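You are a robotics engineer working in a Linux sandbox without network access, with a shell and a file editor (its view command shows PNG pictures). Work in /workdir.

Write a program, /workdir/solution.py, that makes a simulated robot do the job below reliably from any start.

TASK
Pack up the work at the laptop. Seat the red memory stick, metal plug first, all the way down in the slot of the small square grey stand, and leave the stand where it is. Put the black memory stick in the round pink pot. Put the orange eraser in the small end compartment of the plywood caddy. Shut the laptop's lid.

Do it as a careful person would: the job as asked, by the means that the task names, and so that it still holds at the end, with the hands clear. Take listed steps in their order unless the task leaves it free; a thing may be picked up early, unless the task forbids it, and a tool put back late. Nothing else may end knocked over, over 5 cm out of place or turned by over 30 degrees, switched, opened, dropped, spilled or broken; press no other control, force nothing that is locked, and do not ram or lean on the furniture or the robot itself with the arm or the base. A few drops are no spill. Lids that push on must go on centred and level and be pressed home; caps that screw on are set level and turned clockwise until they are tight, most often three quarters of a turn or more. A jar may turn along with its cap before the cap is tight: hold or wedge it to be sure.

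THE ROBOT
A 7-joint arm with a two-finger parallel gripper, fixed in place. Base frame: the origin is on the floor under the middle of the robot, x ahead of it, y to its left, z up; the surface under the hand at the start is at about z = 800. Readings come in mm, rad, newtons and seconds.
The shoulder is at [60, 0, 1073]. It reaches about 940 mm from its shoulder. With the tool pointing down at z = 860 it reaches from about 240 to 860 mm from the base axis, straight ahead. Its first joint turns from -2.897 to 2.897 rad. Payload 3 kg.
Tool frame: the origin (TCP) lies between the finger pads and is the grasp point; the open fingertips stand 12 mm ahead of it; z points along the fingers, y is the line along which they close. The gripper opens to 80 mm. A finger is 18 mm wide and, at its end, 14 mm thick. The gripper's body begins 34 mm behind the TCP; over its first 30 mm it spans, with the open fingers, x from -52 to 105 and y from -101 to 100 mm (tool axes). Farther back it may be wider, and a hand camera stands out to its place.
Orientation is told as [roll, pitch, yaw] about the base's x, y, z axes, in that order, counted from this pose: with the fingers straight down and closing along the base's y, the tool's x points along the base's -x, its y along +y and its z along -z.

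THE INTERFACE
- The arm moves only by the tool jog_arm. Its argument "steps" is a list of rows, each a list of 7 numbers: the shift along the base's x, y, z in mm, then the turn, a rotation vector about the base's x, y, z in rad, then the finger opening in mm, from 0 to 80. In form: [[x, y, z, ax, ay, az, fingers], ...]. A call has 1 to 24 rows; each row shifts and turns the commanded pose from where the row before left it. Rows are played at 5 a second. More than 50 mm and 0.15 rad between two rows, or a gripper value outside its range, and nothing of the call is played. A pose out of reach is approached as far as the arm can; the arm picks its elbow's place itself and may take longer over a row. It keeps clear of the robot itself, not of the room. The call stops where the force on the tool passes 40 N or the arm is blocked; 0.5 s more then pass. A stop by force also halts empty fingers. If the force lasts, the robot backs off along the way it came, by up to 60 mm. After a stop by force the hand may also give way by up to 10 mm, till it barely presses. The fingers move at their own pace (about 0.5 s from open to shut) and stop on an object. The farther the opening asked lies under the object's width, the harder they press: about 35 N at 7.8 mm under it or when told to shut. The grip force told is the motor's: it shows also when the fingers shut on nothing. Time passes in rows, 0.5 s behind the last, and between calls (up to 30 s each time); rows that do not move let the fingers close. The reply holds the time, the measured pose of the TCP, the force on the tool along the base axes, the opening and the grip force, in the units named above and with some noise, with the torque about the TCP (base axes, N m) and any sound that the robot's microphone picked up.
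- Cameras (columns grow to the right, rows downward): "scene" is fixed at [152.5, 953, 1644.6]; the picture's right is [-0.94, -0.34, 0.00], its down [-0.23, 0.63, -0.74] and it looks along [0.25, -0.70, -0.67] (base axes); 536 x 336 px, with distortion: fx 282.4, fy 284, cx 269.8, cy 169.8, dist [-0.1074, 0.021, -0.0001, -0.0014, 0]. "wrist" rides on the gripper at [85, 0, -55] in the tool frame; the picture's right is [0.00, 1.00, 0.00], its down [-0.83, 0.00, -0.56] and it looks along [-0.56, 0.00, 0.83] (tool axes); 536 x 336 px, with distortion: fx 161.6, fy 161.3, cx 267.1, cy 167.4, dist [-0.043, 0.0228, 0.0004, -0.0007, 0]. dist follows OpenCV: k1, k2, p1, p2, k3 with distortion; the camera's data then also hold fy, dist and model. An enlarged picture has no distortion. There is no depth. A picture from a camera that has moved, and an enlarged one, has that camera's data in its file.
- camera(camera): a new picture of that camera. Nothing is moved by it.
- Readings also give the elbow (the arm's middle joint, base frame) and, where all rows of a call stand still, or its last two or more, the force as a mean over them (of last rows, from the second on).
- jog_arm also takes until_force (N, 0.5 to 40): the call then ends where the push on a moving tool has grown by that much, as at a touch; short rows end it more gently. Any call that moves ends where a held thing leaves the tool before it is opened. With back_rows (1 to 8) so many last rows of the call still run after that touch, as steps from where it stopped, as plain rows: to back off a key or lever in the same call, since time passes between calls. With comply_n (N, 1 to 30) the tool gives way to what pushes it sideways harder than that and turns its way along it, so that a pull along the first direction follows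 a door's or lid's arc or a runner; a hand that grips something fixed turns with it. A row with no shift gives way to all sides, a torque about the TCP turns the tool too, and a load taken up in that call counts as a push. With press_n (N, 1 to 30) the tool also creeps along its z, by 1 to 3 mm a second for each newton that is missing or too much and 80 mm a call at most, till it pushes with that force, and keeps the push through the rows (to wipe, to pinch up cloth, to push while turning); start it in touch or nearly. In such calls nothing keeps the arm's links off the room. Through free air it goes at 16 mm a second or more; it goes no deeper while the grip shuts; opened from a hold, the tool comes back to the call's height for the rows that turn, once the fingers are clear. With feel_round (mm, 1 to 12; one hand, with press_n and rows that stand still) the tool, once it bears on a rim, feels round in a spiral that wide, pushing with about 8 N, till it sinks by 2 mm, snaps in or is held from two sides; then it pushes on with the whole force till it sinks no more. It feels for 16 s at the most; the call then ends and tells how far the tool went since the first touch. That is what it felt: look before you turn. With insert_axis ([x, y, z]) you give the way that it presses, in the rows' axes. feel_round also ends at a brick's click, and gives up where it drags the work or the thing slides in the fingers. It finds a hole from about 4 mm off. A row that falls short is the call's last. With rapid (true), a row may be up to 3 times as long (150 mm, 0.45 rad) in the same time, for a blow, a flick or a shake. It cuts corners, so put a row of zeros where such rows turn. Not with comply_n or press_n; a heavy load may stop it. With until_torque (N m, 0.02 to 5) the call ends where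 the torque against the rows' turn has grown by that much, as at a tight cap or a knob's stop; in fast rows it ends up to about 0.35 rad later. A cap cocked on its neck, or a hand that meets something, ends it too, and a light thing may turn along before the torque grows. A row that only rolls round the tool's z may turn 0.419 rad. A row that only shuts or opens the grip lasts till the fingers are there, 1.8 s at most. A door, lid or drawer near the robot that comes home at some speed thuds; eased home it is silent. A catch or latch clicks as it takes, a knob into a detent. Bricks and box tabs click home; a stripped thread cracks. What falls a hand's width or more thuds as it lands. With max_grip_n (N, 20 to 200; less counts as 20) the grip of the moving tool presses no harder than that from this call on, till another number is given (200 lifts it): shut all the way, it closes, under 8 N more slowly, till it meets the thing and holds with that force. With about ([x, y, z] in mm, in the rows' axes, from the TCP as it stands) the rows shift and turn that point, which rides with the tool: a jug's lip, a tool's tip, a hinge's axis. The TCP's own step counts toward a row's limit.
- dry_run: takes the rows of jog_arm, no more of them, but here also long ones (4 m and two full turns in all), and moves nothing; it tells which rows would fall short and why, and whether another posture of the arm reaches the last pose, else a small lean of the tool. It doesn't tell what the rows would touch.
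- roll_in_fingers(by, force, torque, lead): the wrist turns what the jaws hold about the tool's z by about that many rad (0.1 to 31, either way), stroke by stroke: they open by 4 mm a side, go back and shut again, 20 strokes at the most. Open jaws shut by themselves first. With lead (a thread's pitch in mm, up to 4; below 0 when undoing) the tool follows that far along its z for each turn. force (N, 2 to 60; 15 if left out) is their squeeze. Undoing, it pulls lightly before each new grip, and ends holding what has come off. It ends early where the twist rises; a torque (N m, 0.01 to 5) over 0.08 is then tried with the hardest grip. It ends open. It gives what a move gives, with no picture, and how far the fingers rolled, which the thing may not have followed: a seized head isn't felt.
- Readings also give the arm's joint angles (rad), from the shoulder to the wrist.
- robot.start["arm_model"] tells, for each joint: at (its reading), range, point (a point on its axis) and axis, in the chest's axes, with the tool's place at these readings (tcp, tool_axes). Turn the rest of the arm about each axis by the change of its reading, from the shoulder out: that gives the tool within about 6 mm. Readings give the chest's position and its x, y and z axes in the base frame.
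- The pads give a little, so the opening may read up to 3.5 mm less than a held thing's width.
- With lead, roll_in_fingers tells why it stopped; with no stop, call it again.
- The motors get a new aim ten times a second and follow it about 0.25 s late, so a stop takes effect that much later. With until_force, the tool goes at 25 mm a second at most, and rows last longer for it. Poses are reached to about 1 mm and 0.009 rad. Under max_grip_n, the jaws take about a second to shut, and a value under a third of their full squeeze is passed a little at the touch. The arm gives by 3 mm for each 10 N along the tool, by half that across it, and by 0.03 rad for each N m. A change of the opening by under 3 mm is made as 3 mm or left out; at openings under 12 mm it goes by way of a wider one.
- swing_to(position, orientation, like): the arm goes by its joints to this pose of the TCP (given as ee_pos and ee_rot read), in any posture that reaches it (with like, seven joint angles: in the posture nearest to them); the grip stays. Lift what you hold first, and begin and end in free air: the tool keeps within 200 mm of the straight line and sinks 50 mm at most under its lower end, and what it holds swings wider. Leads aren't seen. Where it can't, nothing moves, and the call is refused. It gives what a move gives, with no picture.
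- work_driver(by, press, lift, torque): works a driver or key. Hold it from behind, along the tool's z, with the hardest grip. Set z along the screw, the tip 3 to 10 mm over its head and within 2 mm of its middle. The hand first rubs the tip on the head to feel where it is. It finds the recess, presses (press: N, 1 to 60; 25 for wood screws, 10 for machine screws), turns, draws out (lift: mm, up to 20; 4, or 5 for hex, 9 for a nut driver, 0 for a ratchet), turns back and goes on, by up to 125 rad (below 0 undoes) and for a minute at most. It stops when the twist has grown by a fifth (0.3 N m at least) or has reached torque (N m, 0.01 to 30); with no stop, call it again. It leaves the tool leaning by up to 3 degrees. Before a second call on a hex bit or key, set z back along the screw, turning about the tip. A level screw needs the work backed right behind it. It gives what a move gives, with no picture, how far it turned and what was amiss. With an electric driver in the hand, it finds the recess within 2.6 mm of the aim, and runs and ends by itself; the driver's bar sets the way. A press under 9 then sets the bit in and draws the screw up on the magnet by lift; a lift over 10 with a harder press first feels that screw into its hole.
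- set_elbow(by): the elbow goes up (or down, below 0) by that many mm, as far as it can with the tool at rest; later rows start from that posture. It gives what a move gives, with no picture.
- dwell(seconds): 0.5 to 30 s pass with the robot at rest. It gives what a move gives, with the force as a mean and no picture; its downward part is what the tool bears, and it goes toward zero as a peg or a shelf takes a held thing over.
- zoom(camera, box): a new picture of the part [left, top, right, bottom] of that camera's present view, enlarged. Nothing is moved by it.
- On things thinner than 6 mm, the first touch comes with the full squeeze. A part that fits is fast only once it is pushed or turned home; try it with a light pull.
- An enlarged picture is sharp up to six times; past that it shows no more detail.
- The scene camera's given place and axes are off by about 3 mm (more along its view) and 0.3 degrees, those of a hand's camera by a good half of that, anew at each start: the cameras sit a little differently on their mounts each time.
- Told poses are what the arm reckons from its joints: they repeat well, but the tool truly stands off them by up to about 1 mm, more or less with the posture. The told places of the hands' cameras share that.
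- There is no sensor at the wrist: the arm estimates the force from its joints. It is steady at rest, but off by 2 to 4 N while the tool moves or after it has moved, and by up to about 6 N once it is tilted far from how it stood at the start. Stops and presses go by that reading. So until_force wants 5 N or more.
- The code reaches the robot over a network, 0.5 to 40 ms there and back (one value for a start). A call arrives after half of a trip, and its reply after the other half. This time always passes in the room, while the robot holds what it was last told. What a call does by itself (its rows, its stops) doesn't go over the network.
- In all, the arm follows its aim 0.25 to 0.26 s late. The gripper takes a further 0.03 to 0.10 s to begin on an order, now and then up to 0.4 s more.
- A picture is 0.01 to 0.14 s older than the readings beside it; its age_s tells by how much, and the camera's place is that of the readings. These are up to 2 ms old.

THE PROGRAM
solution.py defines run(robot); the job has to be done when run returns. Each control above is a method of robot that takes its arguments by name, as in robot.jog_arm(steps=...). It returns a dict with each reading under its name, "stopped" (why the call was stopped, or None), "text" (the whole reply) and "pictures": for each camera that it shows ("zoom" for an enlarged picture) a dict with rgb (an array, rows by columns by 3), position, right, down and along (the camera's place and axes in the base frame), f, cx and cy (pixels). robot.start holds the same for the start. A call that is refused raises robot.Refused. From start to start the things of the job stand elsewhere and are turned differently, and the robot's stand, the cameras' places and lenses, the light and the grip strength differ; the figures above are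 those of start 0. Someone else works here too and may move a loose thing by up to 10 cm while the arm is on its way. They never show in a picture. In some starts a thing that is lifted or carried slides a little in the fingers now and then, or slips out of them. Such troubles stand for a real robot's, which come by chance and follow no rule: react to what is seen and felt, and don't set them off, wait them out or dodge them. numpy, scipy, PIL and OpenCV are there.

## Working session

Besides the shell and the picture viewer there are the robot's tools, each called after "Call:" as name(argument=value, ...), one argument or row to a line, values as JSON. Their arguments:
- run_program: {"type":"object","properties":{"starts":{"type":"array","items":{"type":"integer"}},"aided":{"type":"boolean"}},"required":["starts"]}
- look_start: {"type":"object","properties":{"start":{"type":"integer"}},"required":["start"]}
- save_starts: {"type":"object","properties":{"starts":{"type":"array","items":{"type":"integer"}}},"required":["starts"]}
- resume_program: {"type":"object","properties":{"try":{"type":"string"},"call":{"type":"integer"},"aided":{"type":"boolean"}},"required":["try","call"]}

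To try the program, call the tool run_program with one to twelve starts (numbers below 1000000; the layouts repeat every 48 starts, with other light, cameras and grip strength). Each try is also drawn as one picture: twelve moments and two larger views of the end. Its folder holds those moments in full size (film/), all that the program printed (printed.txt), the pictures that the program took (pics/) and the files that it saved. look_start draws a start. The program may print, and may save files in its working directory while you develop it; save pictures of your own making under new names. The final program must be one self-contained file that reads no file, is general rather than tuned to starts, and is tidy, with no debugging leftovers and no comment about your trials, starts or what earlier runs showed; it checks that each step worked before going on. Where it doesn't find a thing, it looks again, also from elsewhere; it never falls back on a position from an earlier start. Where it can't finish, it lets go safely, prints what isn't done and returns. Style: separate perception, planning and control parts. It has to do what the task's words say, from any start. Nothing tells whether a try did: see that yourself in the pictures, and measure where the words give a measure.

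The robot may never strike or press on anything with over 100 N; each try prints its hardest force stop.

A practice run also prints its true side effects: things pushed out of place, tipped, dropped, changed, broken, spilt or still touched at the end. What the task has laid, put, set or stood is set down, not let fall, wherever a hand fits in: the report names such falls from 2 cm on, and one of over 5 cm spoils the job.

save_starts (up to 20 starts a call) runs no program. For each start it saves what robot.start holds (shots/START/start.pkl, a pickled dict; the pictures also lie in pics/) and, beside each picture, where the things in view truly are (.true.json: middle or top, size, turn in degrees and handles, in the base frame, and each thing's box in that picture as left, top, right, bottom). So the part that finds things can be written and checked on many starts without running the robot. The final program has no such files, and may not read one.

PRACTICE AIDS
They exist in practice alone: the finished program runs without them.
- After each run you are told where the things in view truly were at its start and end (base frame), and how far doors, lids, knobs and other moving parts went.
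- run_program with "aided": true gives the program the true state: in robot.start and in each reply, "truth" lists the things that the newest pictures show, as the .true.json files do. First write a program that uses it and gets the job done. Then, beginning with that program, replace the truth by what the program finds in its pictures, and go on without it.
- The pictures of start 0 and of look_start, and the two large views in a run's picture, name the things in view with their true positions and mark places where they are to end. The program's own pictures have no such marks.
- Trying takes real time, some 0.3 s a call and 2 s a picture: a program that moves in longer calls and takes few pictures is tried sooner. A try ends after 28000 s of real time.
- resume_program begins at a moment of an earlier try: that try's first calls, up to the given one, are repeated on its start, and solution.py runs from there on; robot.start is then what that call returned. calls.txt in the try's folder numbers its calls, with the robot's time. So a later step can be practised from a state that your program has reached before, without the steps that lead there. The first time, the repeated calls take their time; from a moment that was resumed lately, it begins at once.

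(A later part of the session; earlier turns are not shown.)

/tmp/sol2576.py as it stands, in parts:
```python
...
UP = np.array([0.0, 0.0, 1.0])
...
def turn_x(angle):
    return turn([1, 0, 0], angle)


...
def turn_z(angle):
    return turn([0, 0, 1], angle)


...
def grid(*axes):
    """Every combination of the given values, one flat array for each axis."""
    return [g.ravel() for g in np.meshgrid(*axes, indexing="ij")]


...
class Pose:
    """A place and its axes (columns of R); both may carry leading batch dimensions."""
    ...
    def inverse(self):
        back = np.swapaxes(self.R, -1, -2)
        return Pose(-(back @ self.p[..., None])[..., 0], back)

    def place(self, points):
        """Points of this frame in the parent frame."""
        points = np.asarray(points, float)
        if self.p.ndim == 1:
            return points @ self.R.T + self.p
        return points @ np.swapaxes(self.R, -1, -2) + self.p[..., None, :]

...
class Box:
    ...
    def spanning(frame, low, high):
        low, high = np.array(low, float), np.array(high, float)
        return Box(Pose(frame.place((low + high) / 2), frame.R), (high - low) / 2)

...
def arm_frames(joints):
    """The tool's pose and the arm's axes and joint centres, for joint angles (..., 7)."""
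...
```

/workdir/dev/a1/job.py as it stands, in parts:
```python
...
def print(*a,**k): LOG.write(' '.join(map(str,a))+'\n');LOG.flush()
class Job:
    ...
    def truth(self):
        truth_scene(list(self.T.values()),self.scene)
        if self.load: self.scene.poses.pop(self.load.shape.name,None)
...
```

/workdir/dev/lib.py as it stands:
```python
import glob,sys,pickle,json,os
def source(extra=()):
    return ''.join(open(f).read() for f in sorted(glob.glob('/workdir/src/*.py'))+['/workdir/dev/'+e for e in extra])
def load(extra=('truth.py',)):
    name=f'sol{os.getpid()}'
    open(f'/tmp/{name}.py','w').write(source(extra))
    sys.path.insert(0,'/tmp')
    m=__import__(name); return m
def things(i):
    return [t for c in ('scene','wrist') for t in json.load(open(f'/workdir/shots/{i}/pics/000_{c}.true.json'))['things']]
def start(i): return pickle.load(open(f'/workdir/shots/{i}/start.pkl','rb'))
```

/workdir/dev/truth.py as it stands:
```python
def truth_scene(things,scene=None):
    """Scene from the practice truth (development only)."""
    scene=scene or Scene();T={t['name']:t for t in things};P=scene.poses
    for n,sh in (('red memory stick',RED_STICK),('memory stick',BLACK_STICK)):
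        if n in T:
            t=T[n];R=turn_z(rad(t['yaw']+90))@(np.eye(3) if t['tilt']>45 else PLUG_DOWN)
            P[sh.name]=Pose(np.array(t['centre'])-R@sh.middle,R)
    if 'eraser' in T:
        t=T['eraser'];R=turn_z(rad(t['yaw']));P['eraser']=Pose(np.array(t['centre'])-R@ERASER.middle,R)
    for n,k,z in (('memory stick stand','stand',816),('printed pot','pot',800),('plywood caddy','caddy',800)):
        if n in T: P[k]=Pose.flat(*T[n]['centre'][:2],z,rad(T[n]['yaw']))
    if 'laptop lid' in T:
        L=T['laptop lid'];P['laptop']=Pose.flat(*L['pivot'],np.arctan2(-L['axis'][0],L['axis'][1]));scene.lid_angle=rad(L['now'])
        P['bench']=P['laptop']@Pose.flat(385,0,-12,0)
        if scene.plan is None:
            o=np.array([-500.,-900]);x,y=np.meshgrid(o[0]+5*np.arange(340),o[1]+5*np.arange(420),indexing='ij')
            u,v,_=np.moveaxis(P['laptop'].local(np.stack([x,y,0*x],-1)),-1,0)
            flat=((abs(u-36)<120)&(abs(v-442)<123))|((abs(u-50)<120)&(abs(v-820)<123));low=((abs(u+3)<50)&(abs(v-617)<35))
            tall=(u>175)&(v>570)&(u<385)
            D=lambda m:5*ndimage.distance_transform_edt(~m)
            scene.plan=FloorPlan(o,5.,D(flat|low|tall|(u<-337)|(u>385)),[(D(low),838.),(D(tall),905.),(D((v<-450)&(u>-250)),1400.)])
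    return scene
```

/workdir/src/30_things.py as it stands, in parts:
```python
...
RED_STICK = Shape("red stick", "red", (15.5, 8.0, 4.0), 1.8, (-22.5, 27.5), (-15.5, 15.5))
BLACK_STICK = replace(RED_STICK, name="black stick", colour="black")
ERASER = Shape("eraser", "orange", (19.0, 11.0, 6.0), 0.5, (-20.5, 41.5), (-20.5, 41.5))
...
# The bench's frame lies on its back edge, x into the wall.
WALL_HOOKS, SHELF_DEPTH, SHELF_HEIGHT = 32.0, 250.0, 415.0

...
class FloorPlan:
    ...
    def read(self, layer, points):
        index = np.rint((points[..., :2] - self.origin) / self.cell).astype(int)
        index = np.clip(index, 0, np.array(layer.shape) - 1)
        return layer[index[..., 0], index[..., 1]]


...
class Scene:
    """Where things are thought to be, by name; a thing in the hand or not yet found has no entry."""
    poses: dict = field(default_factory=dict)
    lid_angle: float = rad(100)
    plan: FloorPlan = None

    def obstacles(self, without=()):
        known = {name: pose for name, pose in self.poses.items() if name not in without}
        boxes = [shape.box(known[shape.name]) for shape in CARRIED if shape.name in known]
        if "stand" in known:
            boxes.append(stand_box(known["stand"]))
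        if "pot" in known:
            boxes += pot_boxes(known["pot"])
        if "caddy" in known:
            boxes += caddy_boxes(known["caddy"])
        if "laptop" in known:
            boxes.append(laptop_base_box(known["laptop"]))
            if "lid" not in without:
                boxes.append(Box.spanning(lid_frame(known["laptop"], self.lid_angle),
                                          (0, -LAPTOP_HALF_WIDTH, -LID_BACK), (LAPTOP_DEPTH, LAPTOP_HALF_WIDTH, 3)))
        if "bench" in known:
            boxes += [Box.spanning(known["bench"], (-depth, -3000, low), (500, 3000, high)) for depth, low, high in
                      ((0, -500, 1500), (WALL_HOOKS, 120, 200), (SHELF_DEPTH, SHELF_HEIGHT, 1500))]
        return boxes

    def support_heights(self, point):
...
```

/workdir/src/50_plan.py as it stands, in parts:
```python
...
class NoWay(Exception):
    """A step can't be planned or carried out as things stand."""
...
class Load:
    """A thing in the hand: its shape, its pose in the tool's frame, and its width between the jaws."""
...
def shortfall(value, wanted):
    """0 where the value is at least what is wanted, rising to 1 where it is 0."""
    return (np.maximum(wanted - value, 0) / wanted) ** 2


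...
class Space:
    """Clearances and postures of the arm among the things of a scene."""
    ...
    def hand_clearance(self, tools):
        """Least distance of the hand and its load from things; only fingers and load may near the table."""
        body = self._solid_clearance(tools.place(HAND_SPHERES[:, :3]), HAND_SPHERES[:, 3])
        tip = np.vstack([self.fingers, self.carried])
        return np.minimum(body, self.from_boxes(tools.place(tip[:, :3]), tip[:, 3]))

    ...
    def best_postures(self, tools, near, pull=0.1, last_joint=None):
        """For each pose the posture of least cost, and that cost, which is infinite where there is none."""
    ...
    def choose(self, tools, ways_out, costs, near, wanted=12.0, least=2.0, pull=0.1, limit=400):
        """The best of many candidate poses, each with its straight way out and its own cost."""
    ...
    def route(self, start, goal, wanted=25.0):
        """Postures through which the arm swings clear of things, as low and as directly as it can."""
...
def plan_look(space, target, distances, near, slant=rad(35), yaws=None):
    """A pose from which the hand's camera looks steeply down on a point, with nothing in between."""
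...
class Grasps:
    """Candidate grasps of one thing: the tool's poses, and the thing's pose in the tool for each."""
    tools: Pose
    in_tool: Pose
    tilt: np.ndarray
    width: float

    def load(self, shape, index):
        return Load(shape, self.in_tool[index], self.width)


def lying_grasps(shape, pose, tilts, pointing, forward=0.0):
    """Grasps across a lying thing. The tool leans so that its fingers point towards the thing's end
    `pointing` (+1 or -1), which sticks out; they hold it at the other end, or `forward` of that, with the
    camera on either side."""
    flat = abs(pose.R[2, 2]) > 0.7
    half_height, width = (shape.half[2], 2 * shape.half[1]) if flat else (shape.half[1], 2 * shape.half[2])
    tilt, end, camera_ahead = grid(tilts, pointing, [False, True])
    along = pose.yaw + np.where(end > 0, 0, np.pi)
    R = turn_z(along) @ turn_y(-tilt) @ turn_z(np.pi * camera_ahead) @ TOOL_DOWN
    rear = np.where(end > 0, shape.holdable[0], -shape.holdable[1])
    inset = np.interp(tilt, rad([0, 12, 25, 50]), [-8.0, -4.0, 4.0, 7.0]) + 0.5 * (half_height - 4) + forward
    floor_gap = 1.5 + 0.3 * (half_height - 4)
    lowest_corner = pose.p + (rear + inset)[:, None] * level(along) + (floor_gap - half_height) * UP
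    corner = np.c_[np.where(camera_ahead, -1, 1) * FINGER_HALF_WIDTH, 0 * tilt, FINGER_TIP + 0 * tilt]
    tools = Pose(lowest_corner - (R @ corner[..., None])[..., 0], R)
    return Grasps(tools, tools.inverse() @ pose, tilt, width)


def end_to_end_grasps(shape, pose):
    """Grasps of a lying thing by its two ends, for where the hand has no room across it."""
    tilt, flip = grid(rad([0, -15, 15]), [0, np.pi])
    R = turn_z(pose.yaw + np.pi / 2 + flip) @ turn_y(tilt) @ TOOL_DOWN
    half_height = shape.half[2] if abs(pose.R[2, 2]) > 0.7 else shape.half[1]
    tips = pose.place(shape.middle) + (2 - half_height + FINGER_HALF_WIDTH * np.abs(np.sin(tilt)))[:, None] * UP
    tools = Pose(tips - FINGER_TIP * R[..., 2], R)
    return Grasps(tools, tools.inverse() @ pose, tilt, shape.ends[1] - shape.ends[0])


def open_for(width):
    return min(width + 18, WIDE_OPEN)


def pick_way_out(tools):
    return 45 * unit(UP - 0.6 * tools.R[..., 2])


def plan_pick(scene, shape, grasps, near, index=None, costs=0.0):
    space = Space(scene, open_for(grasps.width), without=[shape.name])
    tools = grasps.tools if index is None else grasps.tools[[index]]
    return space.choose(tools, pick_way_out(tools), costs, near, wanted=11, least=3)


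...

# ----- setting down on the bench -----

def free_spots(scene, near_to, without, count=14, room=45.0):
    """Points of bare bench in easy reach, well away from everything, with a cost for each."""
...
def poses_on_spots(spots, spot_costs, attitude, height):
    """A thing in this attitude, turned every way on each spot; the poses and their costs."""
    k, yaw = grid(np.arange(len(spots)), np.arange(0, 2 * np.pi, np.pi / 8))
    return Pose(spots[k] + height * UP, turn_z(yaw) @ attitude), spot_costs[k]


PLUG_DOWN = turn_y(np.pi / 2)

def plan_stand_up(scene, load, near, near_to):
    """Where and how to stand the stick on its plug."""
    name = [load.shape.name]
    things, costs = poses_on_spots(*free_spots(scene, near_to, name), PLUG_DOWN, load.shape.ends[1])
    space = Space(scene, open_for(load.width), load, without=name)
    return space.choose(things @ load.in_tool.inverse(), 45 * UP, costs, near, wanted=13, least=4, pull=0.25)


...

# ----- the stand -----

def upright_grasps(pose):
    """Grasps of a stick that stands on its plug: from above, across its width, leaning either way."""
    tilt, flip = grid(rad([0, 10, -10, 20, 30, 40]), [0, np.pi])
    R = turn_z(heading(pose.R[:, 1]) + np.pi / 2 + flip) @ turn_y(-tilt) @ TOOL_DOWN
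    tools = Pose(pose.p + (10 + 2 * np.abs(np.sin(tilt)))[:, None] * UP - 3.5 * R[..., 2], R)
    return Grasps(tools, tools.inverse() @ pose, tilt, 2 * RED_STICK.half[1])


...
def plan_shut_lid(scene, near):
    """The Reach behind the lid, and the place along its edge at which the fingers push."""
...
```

View /workdir/view/a.png

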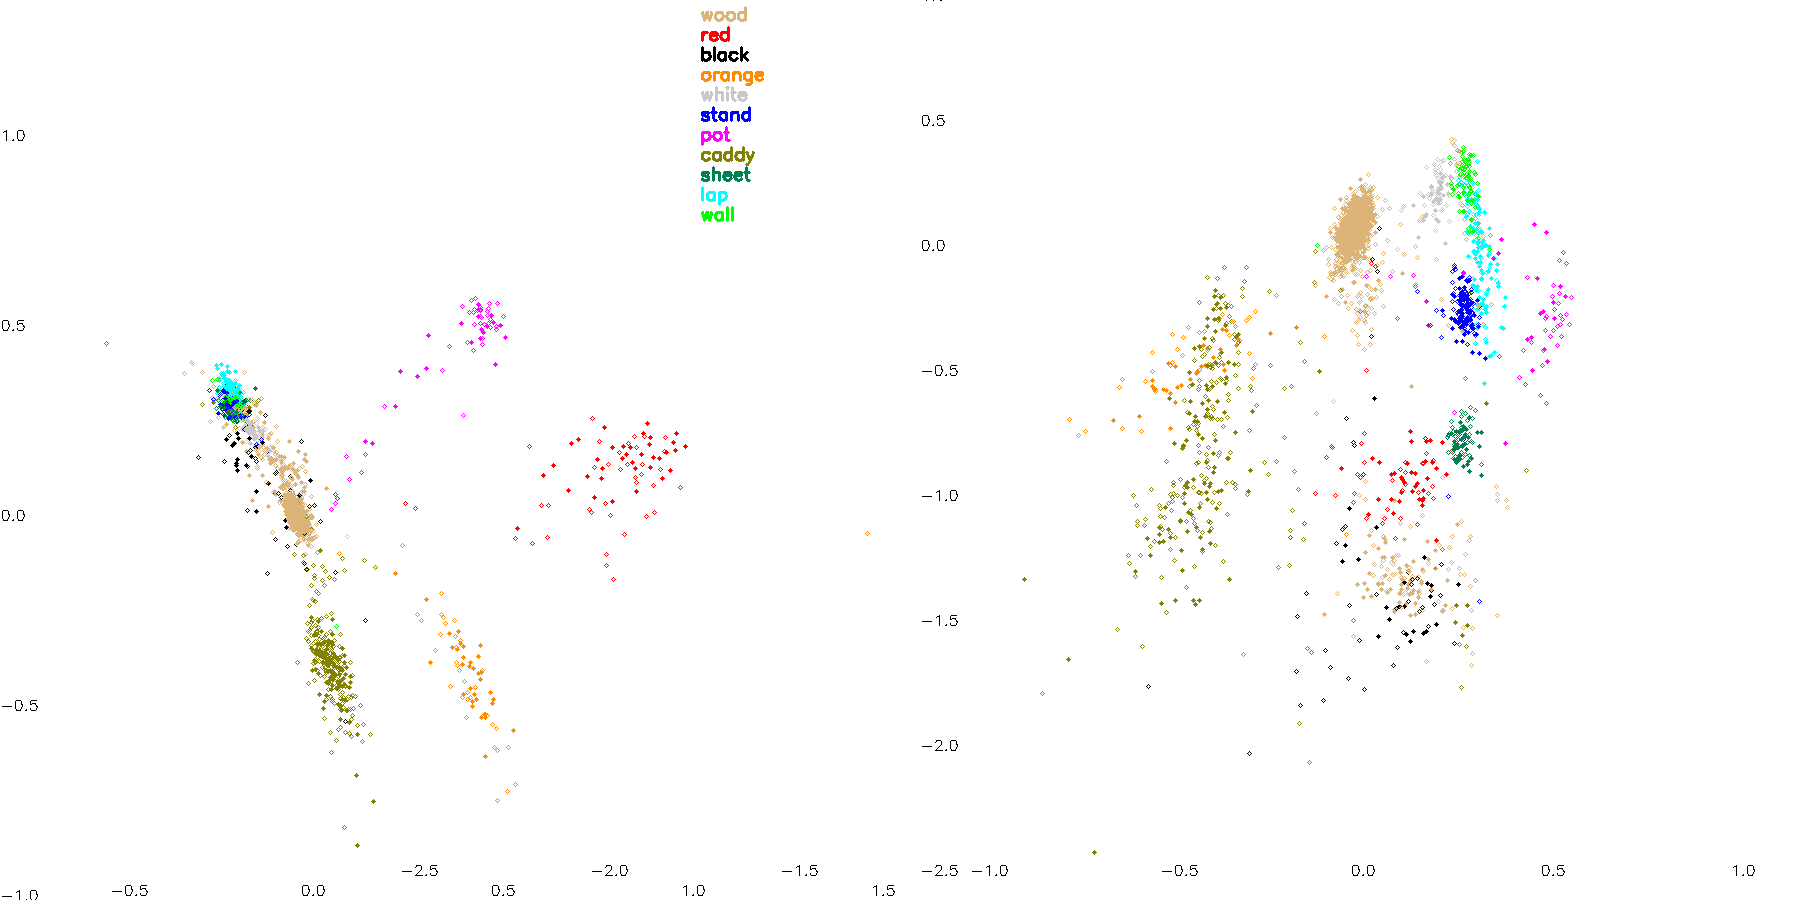

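```bash
cd /workdir && python3 - <<'E'
s=open('src/50_plan.py').read()
old=s[s.index('def plan_pick('):s.index('# ----- setting down on the bench')]
new='''def plan_pick(scene, shape, grasps, index, near, cost=0.0):
    space = Space(scene, open_for(grasps.width), without=[shape.name])
    tools = grasps.tools[[index]]
    return space.choose(tools, pick_way_out(tools), cost, near, wanted=11, least=3)


@dataclass
class Transfer:
    pick: Reach
    load: Load
    place: Reach

    @property
    def cost(self):
        return self.pick.cost + self.place.cost


def plan_transfer(scene, shape, families, near, plan_place, good_enough=0.0):
    """Of all grasps in these families, the one for which picking and placing together cost least."""
    picks, best, reason = [], None, NoWay("it has no grasp")
    for grasps in families:
        for index, cost in enumerate(grasps.costs):
            try:
                picks.append((plan_pick(scene, shape, grasps, index, near, cost), grasps.load(shape, index)))
            except NoWay as error:
                reason = error
    for pick, load in sorted(picks, key=lambda option: option[0].cost):
        if best and best.cost <= pick.cost + good_enough:
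            break
        try:
            transfer = Transfer(pick, load, plan_place(scene, load, pick.joints))
        except NoWay as error:
            reason = error
            continue
        if best is None or transfer.cost < best.cost:
            best = transfer
    if best is None:
        raise reason
    return best


'''
s=s.replace(old,new)
s=s.replace('''    """Candidate grasps of one thing: the tool's poses, and the thing's pose in the tool for each."""
    tools: Pose
    in_tool: Pose
    tilt: np.ndarray
    width: float

    def load(self, shape, index):
        return Load(shape, self.in_tool[index], self.width)
''','''    """Candidate grasps of one thing: its pose, the tool's poses, a cost for each, and the width gripped."""
    thing: Pose
    tools: Pose
    costs: np.ndarray
    width: float

    def load(self, shape, index):
        return Load(shape, self.tools[index].inverse() @ self.thing, self.width)
''')
s=s.replace("def lying_grasps(shape, pose, tilts, pointing, forward=0.0):","def lying_grasps(shape, pose, tilts, pointing=(1, -1), forward=0.0, costs=0.0):")
s=s.replace("    tilt, end, camera_ahead = grid(tilts, pointing, [False, True])\n","    k, end, camera_ahead = grid(np.arange(len(tilts)), pointing, [False, True])\n    tilt, cost = rad(tilts)[k], np.broadcast_to(costs, len(tilts))[k]\n")
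s=s.replace("    return Grasps(tools, tools.inverse() @ pose, tilt, width)\n","    return Grasps(pose, tools, cost, width)\n")
s=s.replace("    return Grasps(tools, tools.inverse() @ pose, tilt, shape.ends[1] - shape.ends[0])","    return Grasps(pose, tools, 3 + 3 * np.abs(tilt), shape.ends[1] - shape.ends[0])")
s=s.replace("    return Grasps(tools, tools.inverse() @ pose, tilt, 2 * RED_STICK.half[1])","    return Grasps(pose, tools, 3 * np.abs(tilt), 2 * RED_STICK.half[1])")
old=s[s.index('def plan_stand_up('):s.index('# ----- the stand -----')]
new='''def plan_stand_up(scene, load, near):
    """Where and how to stand the stick on its plug."""
    name = [load.shape.name]
    things, costs = poses_on_spots(*free_spots(scene, arm_frames(near)[0].p, name), PLUG_DOWN, load.shape.ends[1])
    space = Space(scene, open_for(load.width), load, without=name)
    return space.choose(things @ load.in_tool.inverse(), 45 * UP, costs, near, wanted=13, least=4, pull=0.25)


def plan_lay_down(scene, load, near):
    """Where and how to lay the thing down so that it is easy to take again with a leaning hand."""
    shape, name = load.shape, [load.shape.name]
    flat = abs(load.in_tool.R[2, 2]) > abs(load.in_tool.R[2, 1])
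    attitude = np.eye(3) if flat else turn_x(np.pi / 2)
    if (attitude @ load.in_tool.R.T)[2, 2] > 0:
        attitude = attitude @ turn_x(np.pi)
    if abs(load.in_tool.R[2, 0]) > 0.75:
        raise NoWay("it can't be laid down from this grasp")
    spots = free_spots(scene, arm_frames(near)[0].p, name)
    things, costs = poses_on_spots(*spots, attitude, shape.half[2 if flat else 1])
    lying = Pose.flat(0, 0, 0, 0)
    leaning = lying_grasps(shape, lying, [42], [1]).tools[1] if shape is ERASER else lying_grasps(shape, lying, [29], [1]).tools[0]
    space = Space(scene, open_for(load.width), without=name)
    again = Pose(things.p, turn_z(things.yaw)) @ leaning
    costs = costs + space.best_postures(again, near, 0.0)[1] + 10 * shortfall(space.hand_clearance(again), 11)
    space = Space(scene, open_for(load.width), load, without=name)
    return space.choose(things @ load.in_tool.inverse(), 45 * UP, costs, near, wanted=11, least=3, pull=0.25)


def plan_relocation(scene, shape, near):
    """Moves a thing that can't be taken well where it lies to a free spot."""
    pose = scene.poses[shape.name]
    to_middle = (shape.holdable[1] - shape.holdable[0]) / 2 - 1
    families = [lying_grasps(shape, pose, [0], [1], to_middle), lying_grasps(shape, pose, [12, 25], costs=2.0)]
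    if shape is ERASER:
        families.append(end_to_end_grasps(shape, pose))
    return plan_transfer(scene, shape, families, near, plan_lay_down, good_enough=8)


'''
s=s.replace(old,new)
s+='''

# ----- whole transfers -----

def plan_red_upright(scene, near):
    grasps = lying_grasps(RED_STICK, scene.poses[RED_STICK.name], [24, 29, 44, 47], [1])
    return plan_transfer(scene, RED_STICK, [grasps], near, plan_stand_up, good_enough=5)


def plan_red_into_stand(scene, near):
    return plan_transfer(scene, RED_STICK, [upright_grasps(scene.poses[RED_STICK.name])], near, plan_seat)


def plan_black_into_pot(scene, near):
    grasps = lying_grasps(BLACK_STICK, scene.poses[BLACK_STICK.name], [0, 12, 24, 29, 44], [1])
    return plan_transfer(scene, BLACK_STICK, [grasps], near, plan_into_pot, good_enough=5)


def plan_eraser_into_caddy(scene, near):
    grasps = lying_grasps(ERASER, scene.poses[ERASER.name], [42, 25], costs=[0, 1.5])
    return plan_transfer(scene, ERASER, [grasps], near, plan_into_caddy, good_enough=13)
'''
open('src/50_plan.py','w').write(s)
s=open('src/30_things.py').read()
s=s.replace("WALL_HOOKS, SHELF_DEPTH, SHELF_HEIGHT = 32.0, 250.0, 415.0","FITTING_DEPTH, SHELF_DEPTH, SHELF_HEIGHT = 32.0, 250.0, 415.0")
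s=s.replace('''            boxes += [Box.spanning(known["bench"], (-depth, -3000, low), (500, 3000, high)) for depth, low, high in
                      ((0, -500, 1500), (WALL_HOOKS, 120, 200), (SHELF_DEPTH, SHELF_HEIGHT, 1500))]
        return boxes
''','''            boxes += [Box.spanning(known["bench"], (-depth, -3000, low), (500, 3000, 1500))
                      for depth, low in ((0, -500), (SHELF_DEPTH, SHELF_HEIGHT))]
        return boxes + self.wall_fittings
''')
s=s.replace("    plan: FloorPlan = None\n","    plan: FloorPlan = None\n    wall_fittings: list = field(default_factory=list)\n")
open('src/30_things.py','w').write(s)
s=open('dev/truth.py').read()
s=s.replace("        if scene.plan is None:\n","        if scene.plan is None:\n            scene.wall_fittings=[Box.spanning(P['laptop'],(350,380,110),(385,462,192))]\n")
open('dev/truth.py','w').write(s)
E
cd dev; cat > t10.py <<'E'
from lib import *; S=load(); import numpy as np,time
rad=np.radians
for i in map(int,sys.argv[1:]):
    sc=S.truth_scene(things(i));q=np.array(start(i)['joint angles']);out=f'{i:2d} ';t=time.time()
    def go(r,op,load=None):
        global q,out
        try: w=S.Space(sc,op,load).route(q,r.joints)
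        except S.NoWay: out+='ROUTE! ';w=[]
        if len(w)>3 or np.abs(r.joints-q).max()>3.2: out+=f'(n{len(w)} d{np.abs(r.joints-q).max():.1f})'
        q=r.joints
    def look(name):
        pose=sc.poses[name]
        target,dist,radius=dict(caddy=(pose.place([40,0,66]),[260,320],190),laptop=(pose.place([-70,0,60]),[380,440],260)).get(name,(pose.p,[200,240],65))
        go(S.plan_look(S.Space(sc,34,without=[name] if name not in('laptop','caddy') else []),target,dist,q),34)
    def do(tag,tr):
        global out
        n=tr.load.shape.name;go(tr.pick,S.open_for(tr.load.width));del sc.poses[n];go(tr.place,tr.load.width,tr.load);th=sc.poses[n]=tr.place.tool@tr.load.in_tool
        out+=f'{tag} {tr.pick.cost:.0f}/{tr.place.cost:.0f} g{tr.pick.clearance:.0f}/{tr.place.clearance:.0f} '
        if tag in('pot','cad'): out+=f'm{th.place(tr.load.shape.middle)[2]-810:.0f} '
    def step(tag,sh,plan,limit):
        global out
        for k in range(2):
            look(sh.name)
            try:
                tr=plan(sc,q)
                if tr.cost<limit or k: return do(tag,tr)
                out+=f'[{tr.cost:.0f}]'
            except S.NoWay as e:
                if k: out+=f'{tag} NO {e}';return
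            try: do('rel',S.plan_relocation(sc,sh,q))
            except S.NoWay as e: out+=f'rel NO {e}'
    step('up',S.RED_STICK,S.plan_red_upright,22);look('stand');step('seat',S.RED_STICK,S.plan_red_into_stand,99);out+='| '
    look('pot');step('pot',S.BLACK_STICK,S.plan_black_into_pot,22);look('pot');out+='| '
    look('caddy');step('cad',S.ERASER,S.plan_eraser_into_caddy,20);look('caddy');look('laptop')
    r,side=S.plan_shut_lid(sc,q);go(r,0)
    print(out,f'{time.time()-t:.0f}s',flush=True)
E
export OMP_NUM_THREADS=1 OPENBLAS_NUM_THREADS=1; python3 t10.py $(seq 0 2 22) > /tmp/a 2>&1 & python3 t10.py $(seq 1 2 23) >/tmp/b 2>&1; wait; cat /tmp/a /tmp/b | sort -n
```

```text
 0 up 1/4 g9/7 seat 0/1 g55/55 | pot 0/5 g33/14 m31 | (n2 d3.6)ROUTE! ROUTE! cad 4/9 g8/8 m24 ROUTE!  9s
 1 (n2 d4.6)up 6/5 g21/7 seat 1/1 g44/18 | pot 2/5 g46/14 m31 | (n1 d3.2)ROUTE! ROUTE! cad 2/10 g36/7 m26 ROUTE!  14s
 2 (n1 d3.3)up 5/5 g21/7 seat 0/0 g55/55 | pot 3/6 g46/14 m31 | rel 4/3 g8/19 cad 0/13 g16/6 m30 ROUTE!  13s
 3 rel 2/1 g45/45 up 1/4 g21/7 seat 1/1 g55/55 | rel 2/2 g10/35 pot 0/5 g46/14 m31 | (n1 d3.3)rel 4/3 g25/38 ROUTE! cad 1/10 g16/8 m28 ROUTE!  16s
 4 up 5/5 g21/7 seat 0/0 g55/55 | pot 3/6 g46/14 m31 | (n5 d2.3)(n5 d2.0)rel 5/3 g8/17 ROUTE! cad 1/11 g16/8 m28 ROUTE!  14s
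 5 (n1 d3.3)up 5/5 g21/7 seat 0/0 g55/55 | pot 3/6 g46/14 m31 | (n1 d3.5)ROUTE! cad 1/11 g16/8 m28 ROUTE!  10s
 6 rel 2/1 g45/45 up 1/4 g21/7 seat 0/0 g55/21 | ROUTE! ROUTE! pot 4/6 g46/14 m31 | ROUTE! cad 2/8 g21/8 m24 ROUTE!  11s
 7 up 3/4 g9/7 seat 2/0 g54/55 | ROUTE! pot 1/5 g46/14 m31 | (n2 d3.9)ROUTE! rel 0/2 g34/15 ROUTE! cad 0/12 g16/8 m29 ROUTE! ROUTE!  11s
 8 (n2 d3.2)up 3/4 g9/7 seat 0/0 g55/55 | (n1 d3.6)pot 1/5 g46/21 m31 | (n2 d3.8)ROUTE! cad 1/12 g16/7 m28 ROUTE! ROUTE!  8s
 9 up 2/3 g12/13 seat 0/0 g55/48 | pot 3/6 g46/14 m31 | (n2 d3.8)(n1 d3.7)ROUTE! cad 2/12 g26/6 m27 ROUTE!  13s
10 up 2/2 g12/13 seat 0/0 g55/55 | ROUTE! ROUTE! pot 6/10 g9/55 m37 | ROUTE! cad 2/12 g16/7 m28 ROUTE!  8s
11 rel 2/1 g35/35 up 1/4 g21/7 seat 1/1 g55/55 | pot 3/6 g46/14 m31 | [24]rel 0/1 g27/37 ROUTE! cad 0/22 g16/4 m44 ROUTE! ROUTE!  47s
12 up 2/4 g9/7 seat 1/0 g29/55 | pot 0/5 g46/14 m31 | (n1 d3.3)cad 2/12 g22/5 m28 (n2 d3.8)ROUTE!  7s
13 up 3/4 g9/7 seat 1/0 g55/55 | rel 2/1 g13/43 (n1 d3.5)pot 0/5 g46/14 m31 | ROUTE! (n0 d4.0)cad 2/9 g20/7 m24 ROUTE! (n0 d4.4)ROUTE!  12s
14 up 3/4 g9/7 seat 0/0 g55/41 | pot 0/5 g25/14 m31 | (n2 d3.6)ROUTE! cad 2/10 g16/8 m27 ROUTE! ROUTE!  10s
15 up 3/5 g9/7 seat 0/1 g54/55 | ROUTE! (n2 d3.6)pot 2/8 g40/18 m34 | ROUTE! ROUTE! cad 1/12 g16/5 m26 ROUTE! (n4 d0.6) 10s
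16 up 1/4 g9/7 seat 0/0 g55/55 | pot 0/5 g33/14 m31 | ROUTE! ROUTE! rel 3/3 g12/26 ROUTE! cad 1/10 g16/9 m27 ROUTE! ROUTE!  13s
17 up 3/4 g9/7 seat 0/0 g55/18 | pot 0/5 g46/14 m31 | rel 9/3 g3/18 ROUTE! cad 0/10 g16/8 m27 ROUTE! ROUTE!  11s
18 up 5/3 g6/13 seat 1/0 g55/55 | pot 0/5 g12/14 m31 | ROUTE! cad 6/10 g3/6 m25 ROUTE! ROUTE!  9s
19 up 3/4 g9/7 (n4 d5.2)seat 2/3 g35/14 | pot 1/5 g46/14 m31 | (n1 d3.7)ROUTE! cad 1/11 g16/8 m27 ROUTE! ROUTE!  8s
20 up 1/4 g9/7 seat 0/0 g55/55 | pot 0/5 g46/14 m31 | (n1 d3.4)ROUTE! cad 1/11 g16/6 m27 ROUTE! ROUTE!  7s
21 up 5/5 g21/7 seat 0/0 g55/54 | pot 3/6 g46/14 m31 | ROUTE! cad 2/13 g6/6 m29 ROUTE!  16s
22 up 3/4 g9/7 seat 0/0 g55/48 | pot 0/5 g46/14 m31 | (n2 d4.0)rel 5/4 g21/15 ROUTE! cad 0/10 g16/8 m27 ROUTE! ROUTE!  12s
23 rel 3/2 g9/20 up 1/4 g21/7 seat 1/1 g55/53 | rel NO the hand has no roompot NO the hand has no room| ROUTE! cad 0/11 g16/5 m26 ROUTE!  9s
```

```bash
cd /workdir/dev && sed -e "s/except S.NoWay: out+='ROUTE! ';w=\[\]/except S.NoWay:\n            sp=S.Space(sc,op,load);Q=q+np.linspace(0,1,12)[:,None]*(r.joints-q);print(i,out[-25:],q.round(1),r.joints.round(1),S.arm_frames(q)[0].p.round(),r.entry.p.round(),sp.clearance(Q).round(),[len(w) for w in sp._raised(q)][-1],[ (len(w),int(sp.clearance(np.array(w[-1:]))[0])) for w in sp._raised(r.joints)]);w=[]/" t10.py > t11.py; python3 t11.py 0 6 10 | cut -c1-420
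```

```text
0 /5 g33/14 m31 | (n2 d3.6) [ 0.4  0.2  0.   2.2 -0.   0.8 -2.4] [ 0.4  0.4 -0.1  2.3  0.  -0.  -3.1] [575. 204. 951.] [635. 167. 861.] [52. 42. 33. 28. 23. 16.  9.  5.  1.  1.  4.  8.] 7 [(1, 7), (2, 0), (3, -2), (4, 13), (5, 49), (6, -6), (7, -9), (2, -16), (3, -7), (4, 27), (5, 33), (6, 27), (7, 55)]
0 /5 g33/14 m31 | (n2 d3.6) [ 0.4  0.4 -0.1  2.3  0.  -0.  -3.1] [-0.5  1.   0.8  1.3 -0.1  1.  -1.5] [635. 167. 861.] [818.  56. 934.] [  8.  20.  20.  -3. -20. -27. -21. -25. -30. -23. -14.  11.] 7 [(1, 10)]
0 n2 d3.6)cad 4/9 g8/8 m24  [-0.5  1.   0.8  1.3 -0.1  1.  -1.5] [-0.5  0.2  0.7  2.2 -0.6  0.4 -2.5] [818.  56. 934.] [ 688.  107. 1016.] [ 13.   1. -16. -30. -42. -52. -49. -29.  -9.  13.  33.  29.] 1 [(1, 29), (2, 37), (3, 1), (4, -48), (5, -58), (6, -58), (7, -58), (2, 41), (3, 6), (4, 28), (5, 28), (6, 31), (7, 41)]
 0 up 1/4 g9/7 seat 0/1 g55/55 | pot 0/5 g33/14 m31 | (n2 d3.6)cad 4/9 g8/8 m24  9s
6  g21/7 seat 0/0 g55/21 |  [ 0.6  0.1  1.1  2.3 -0.2  0.7 -2.5] [ 1.2 -0.4  0.2  2.8  0.1  0.7 -1. ] [ 26. 509. 945.] [112. 345. 949.] [32. 22. 14.  8.  5.  5.  8. 13. 15. 19. 27. 37.] 7 [(1, 37), (2, 43), (3, 45), (4, 27), (5, 23), (6, 27), (7, 26), (2, 37), (3, 29), (4, 34), (5, 32), (6, 26), (7, 30)]
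6  g21/7 seat 0/0 g55/21 |  [ 1.2 -0.4  0.2  2.8  0.1  0.7 -1. ] [ 0.3  0.3  1.1  2.5  2.6 -0.5 -2.1] [112. 345. 949.] [162. 275. 858.] [37. 29. 26. 15.  9.  9. 14. 24. 38. 50. 36. 41.] 7 [(1, 40), (2, 55)]
6 1 | pot 4/6 g46/14 m31 |  [ 0.6  0.5 -0.   1.9 -0.   1.2 -0.1] [ 1.1  0.8 -0.3  1.3 -0.3  1.1  1.8] [502. 297. 861.] [582. 529. 934.] [31. 34. 38. 30. 17. -2. -9. -9. -6. -9. -2. 10.] 7 [(1, 10)]
6  m31 | cad 2/8 g21/8 m24  [ 1.1  0.8 -0.3  1.3 -0.3  1.1  1.8] [ 0.9  0.3 -0.4  2.   0.7  0.8  1.7] [582. 529. 934.] [ 572.  388. 1016.] [ 17.   3. -11. -24. -35. -45. -53. -42. -21.  -1.  21.  41.] 1 [(1, 41), (2, 27), (3, 1), (4, -37), (5, -41), (6, -49), (7, -49), (2, 42), (3, 22), (4, 48), (5, 46), (6, 30), (7, 28)]
 6 rel 2/1 g45/45 up 1/4 g21/7 seat 0/0 g55/21 | pot 4/6 g46/14 m31 | cad 2/8 g21/8 m24  12s
10 g12/13 seat 0/0 g55/55 |  [ 1.  -0.2 -0.1  2.7 -0.   0.7 -0.2] [-1.5  0.2  2.   2.9 -2.3  0.1  2. ] [311. 329. 949.] [267. 239. 861.] [43. 35. 34. 38. 33. 17.  5.  0. -5. -7. -2.  8.] 7 [(1, 7)]
10 g12/13 seat 0/0 g55/55 |  [-1.5  0.2  2.   2.9 -2.3  0.1  2. ] [ 0.4 -0.   0.5  2.5  0.5  1.1  0.5] [267. 239. 861.] [229. 334. 921.] [ 8. -2. -4.  2. 15. 36. 35. 36. 38. 45. 33. 39.] 1 [(1, 38), (2, 27), (3, 23), (4, 29), (5, 27), (6, 34), (7, 37), (2, 26), (3, 31), (4, 50), (5, 55), (6, 46), (7, 34)]
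10 5 | pot 6/10 g9/55 m37 |  [ 1.1  0.7 -0.5  1.9  2.1  0.2  1.4] [ 0.4  1.   0.1  0.9  0.6  1.  -1.6] [656. 298. 860.] [797. 402. 940.] [ 38.  26.  -8. -15. -15. -15. -15. -15. -12. -11.  -9.  13.] 6 [(1, 12)]
10 m37 | cad 2/12 g16/7 m28  [ 0.4  1.   0.1  0.9  0.6  1.  -1.6] [ 0.6  0.4  0.1  1.9 -0.6  0.6 -2.1] [797. 402. 940.] [ 624.  410. 1016.] [ 10.   5.  -9. -22. -33. -37. -32. -21. -10.   4.  22.  39.] 1 [(1, 39), (2, 14), (3, -21), (4, -39), (5, -44), (6, -51), (7, -51), (2, 24), (3, 20), (4, 46), (5, 41), (6, 32), (7, 35)]
10 up 2/2 g12/13 seat 0/0 g55/55 | pot 6/10 g9/55 m37 | cad 2/12 g16/7 m28  8s
```

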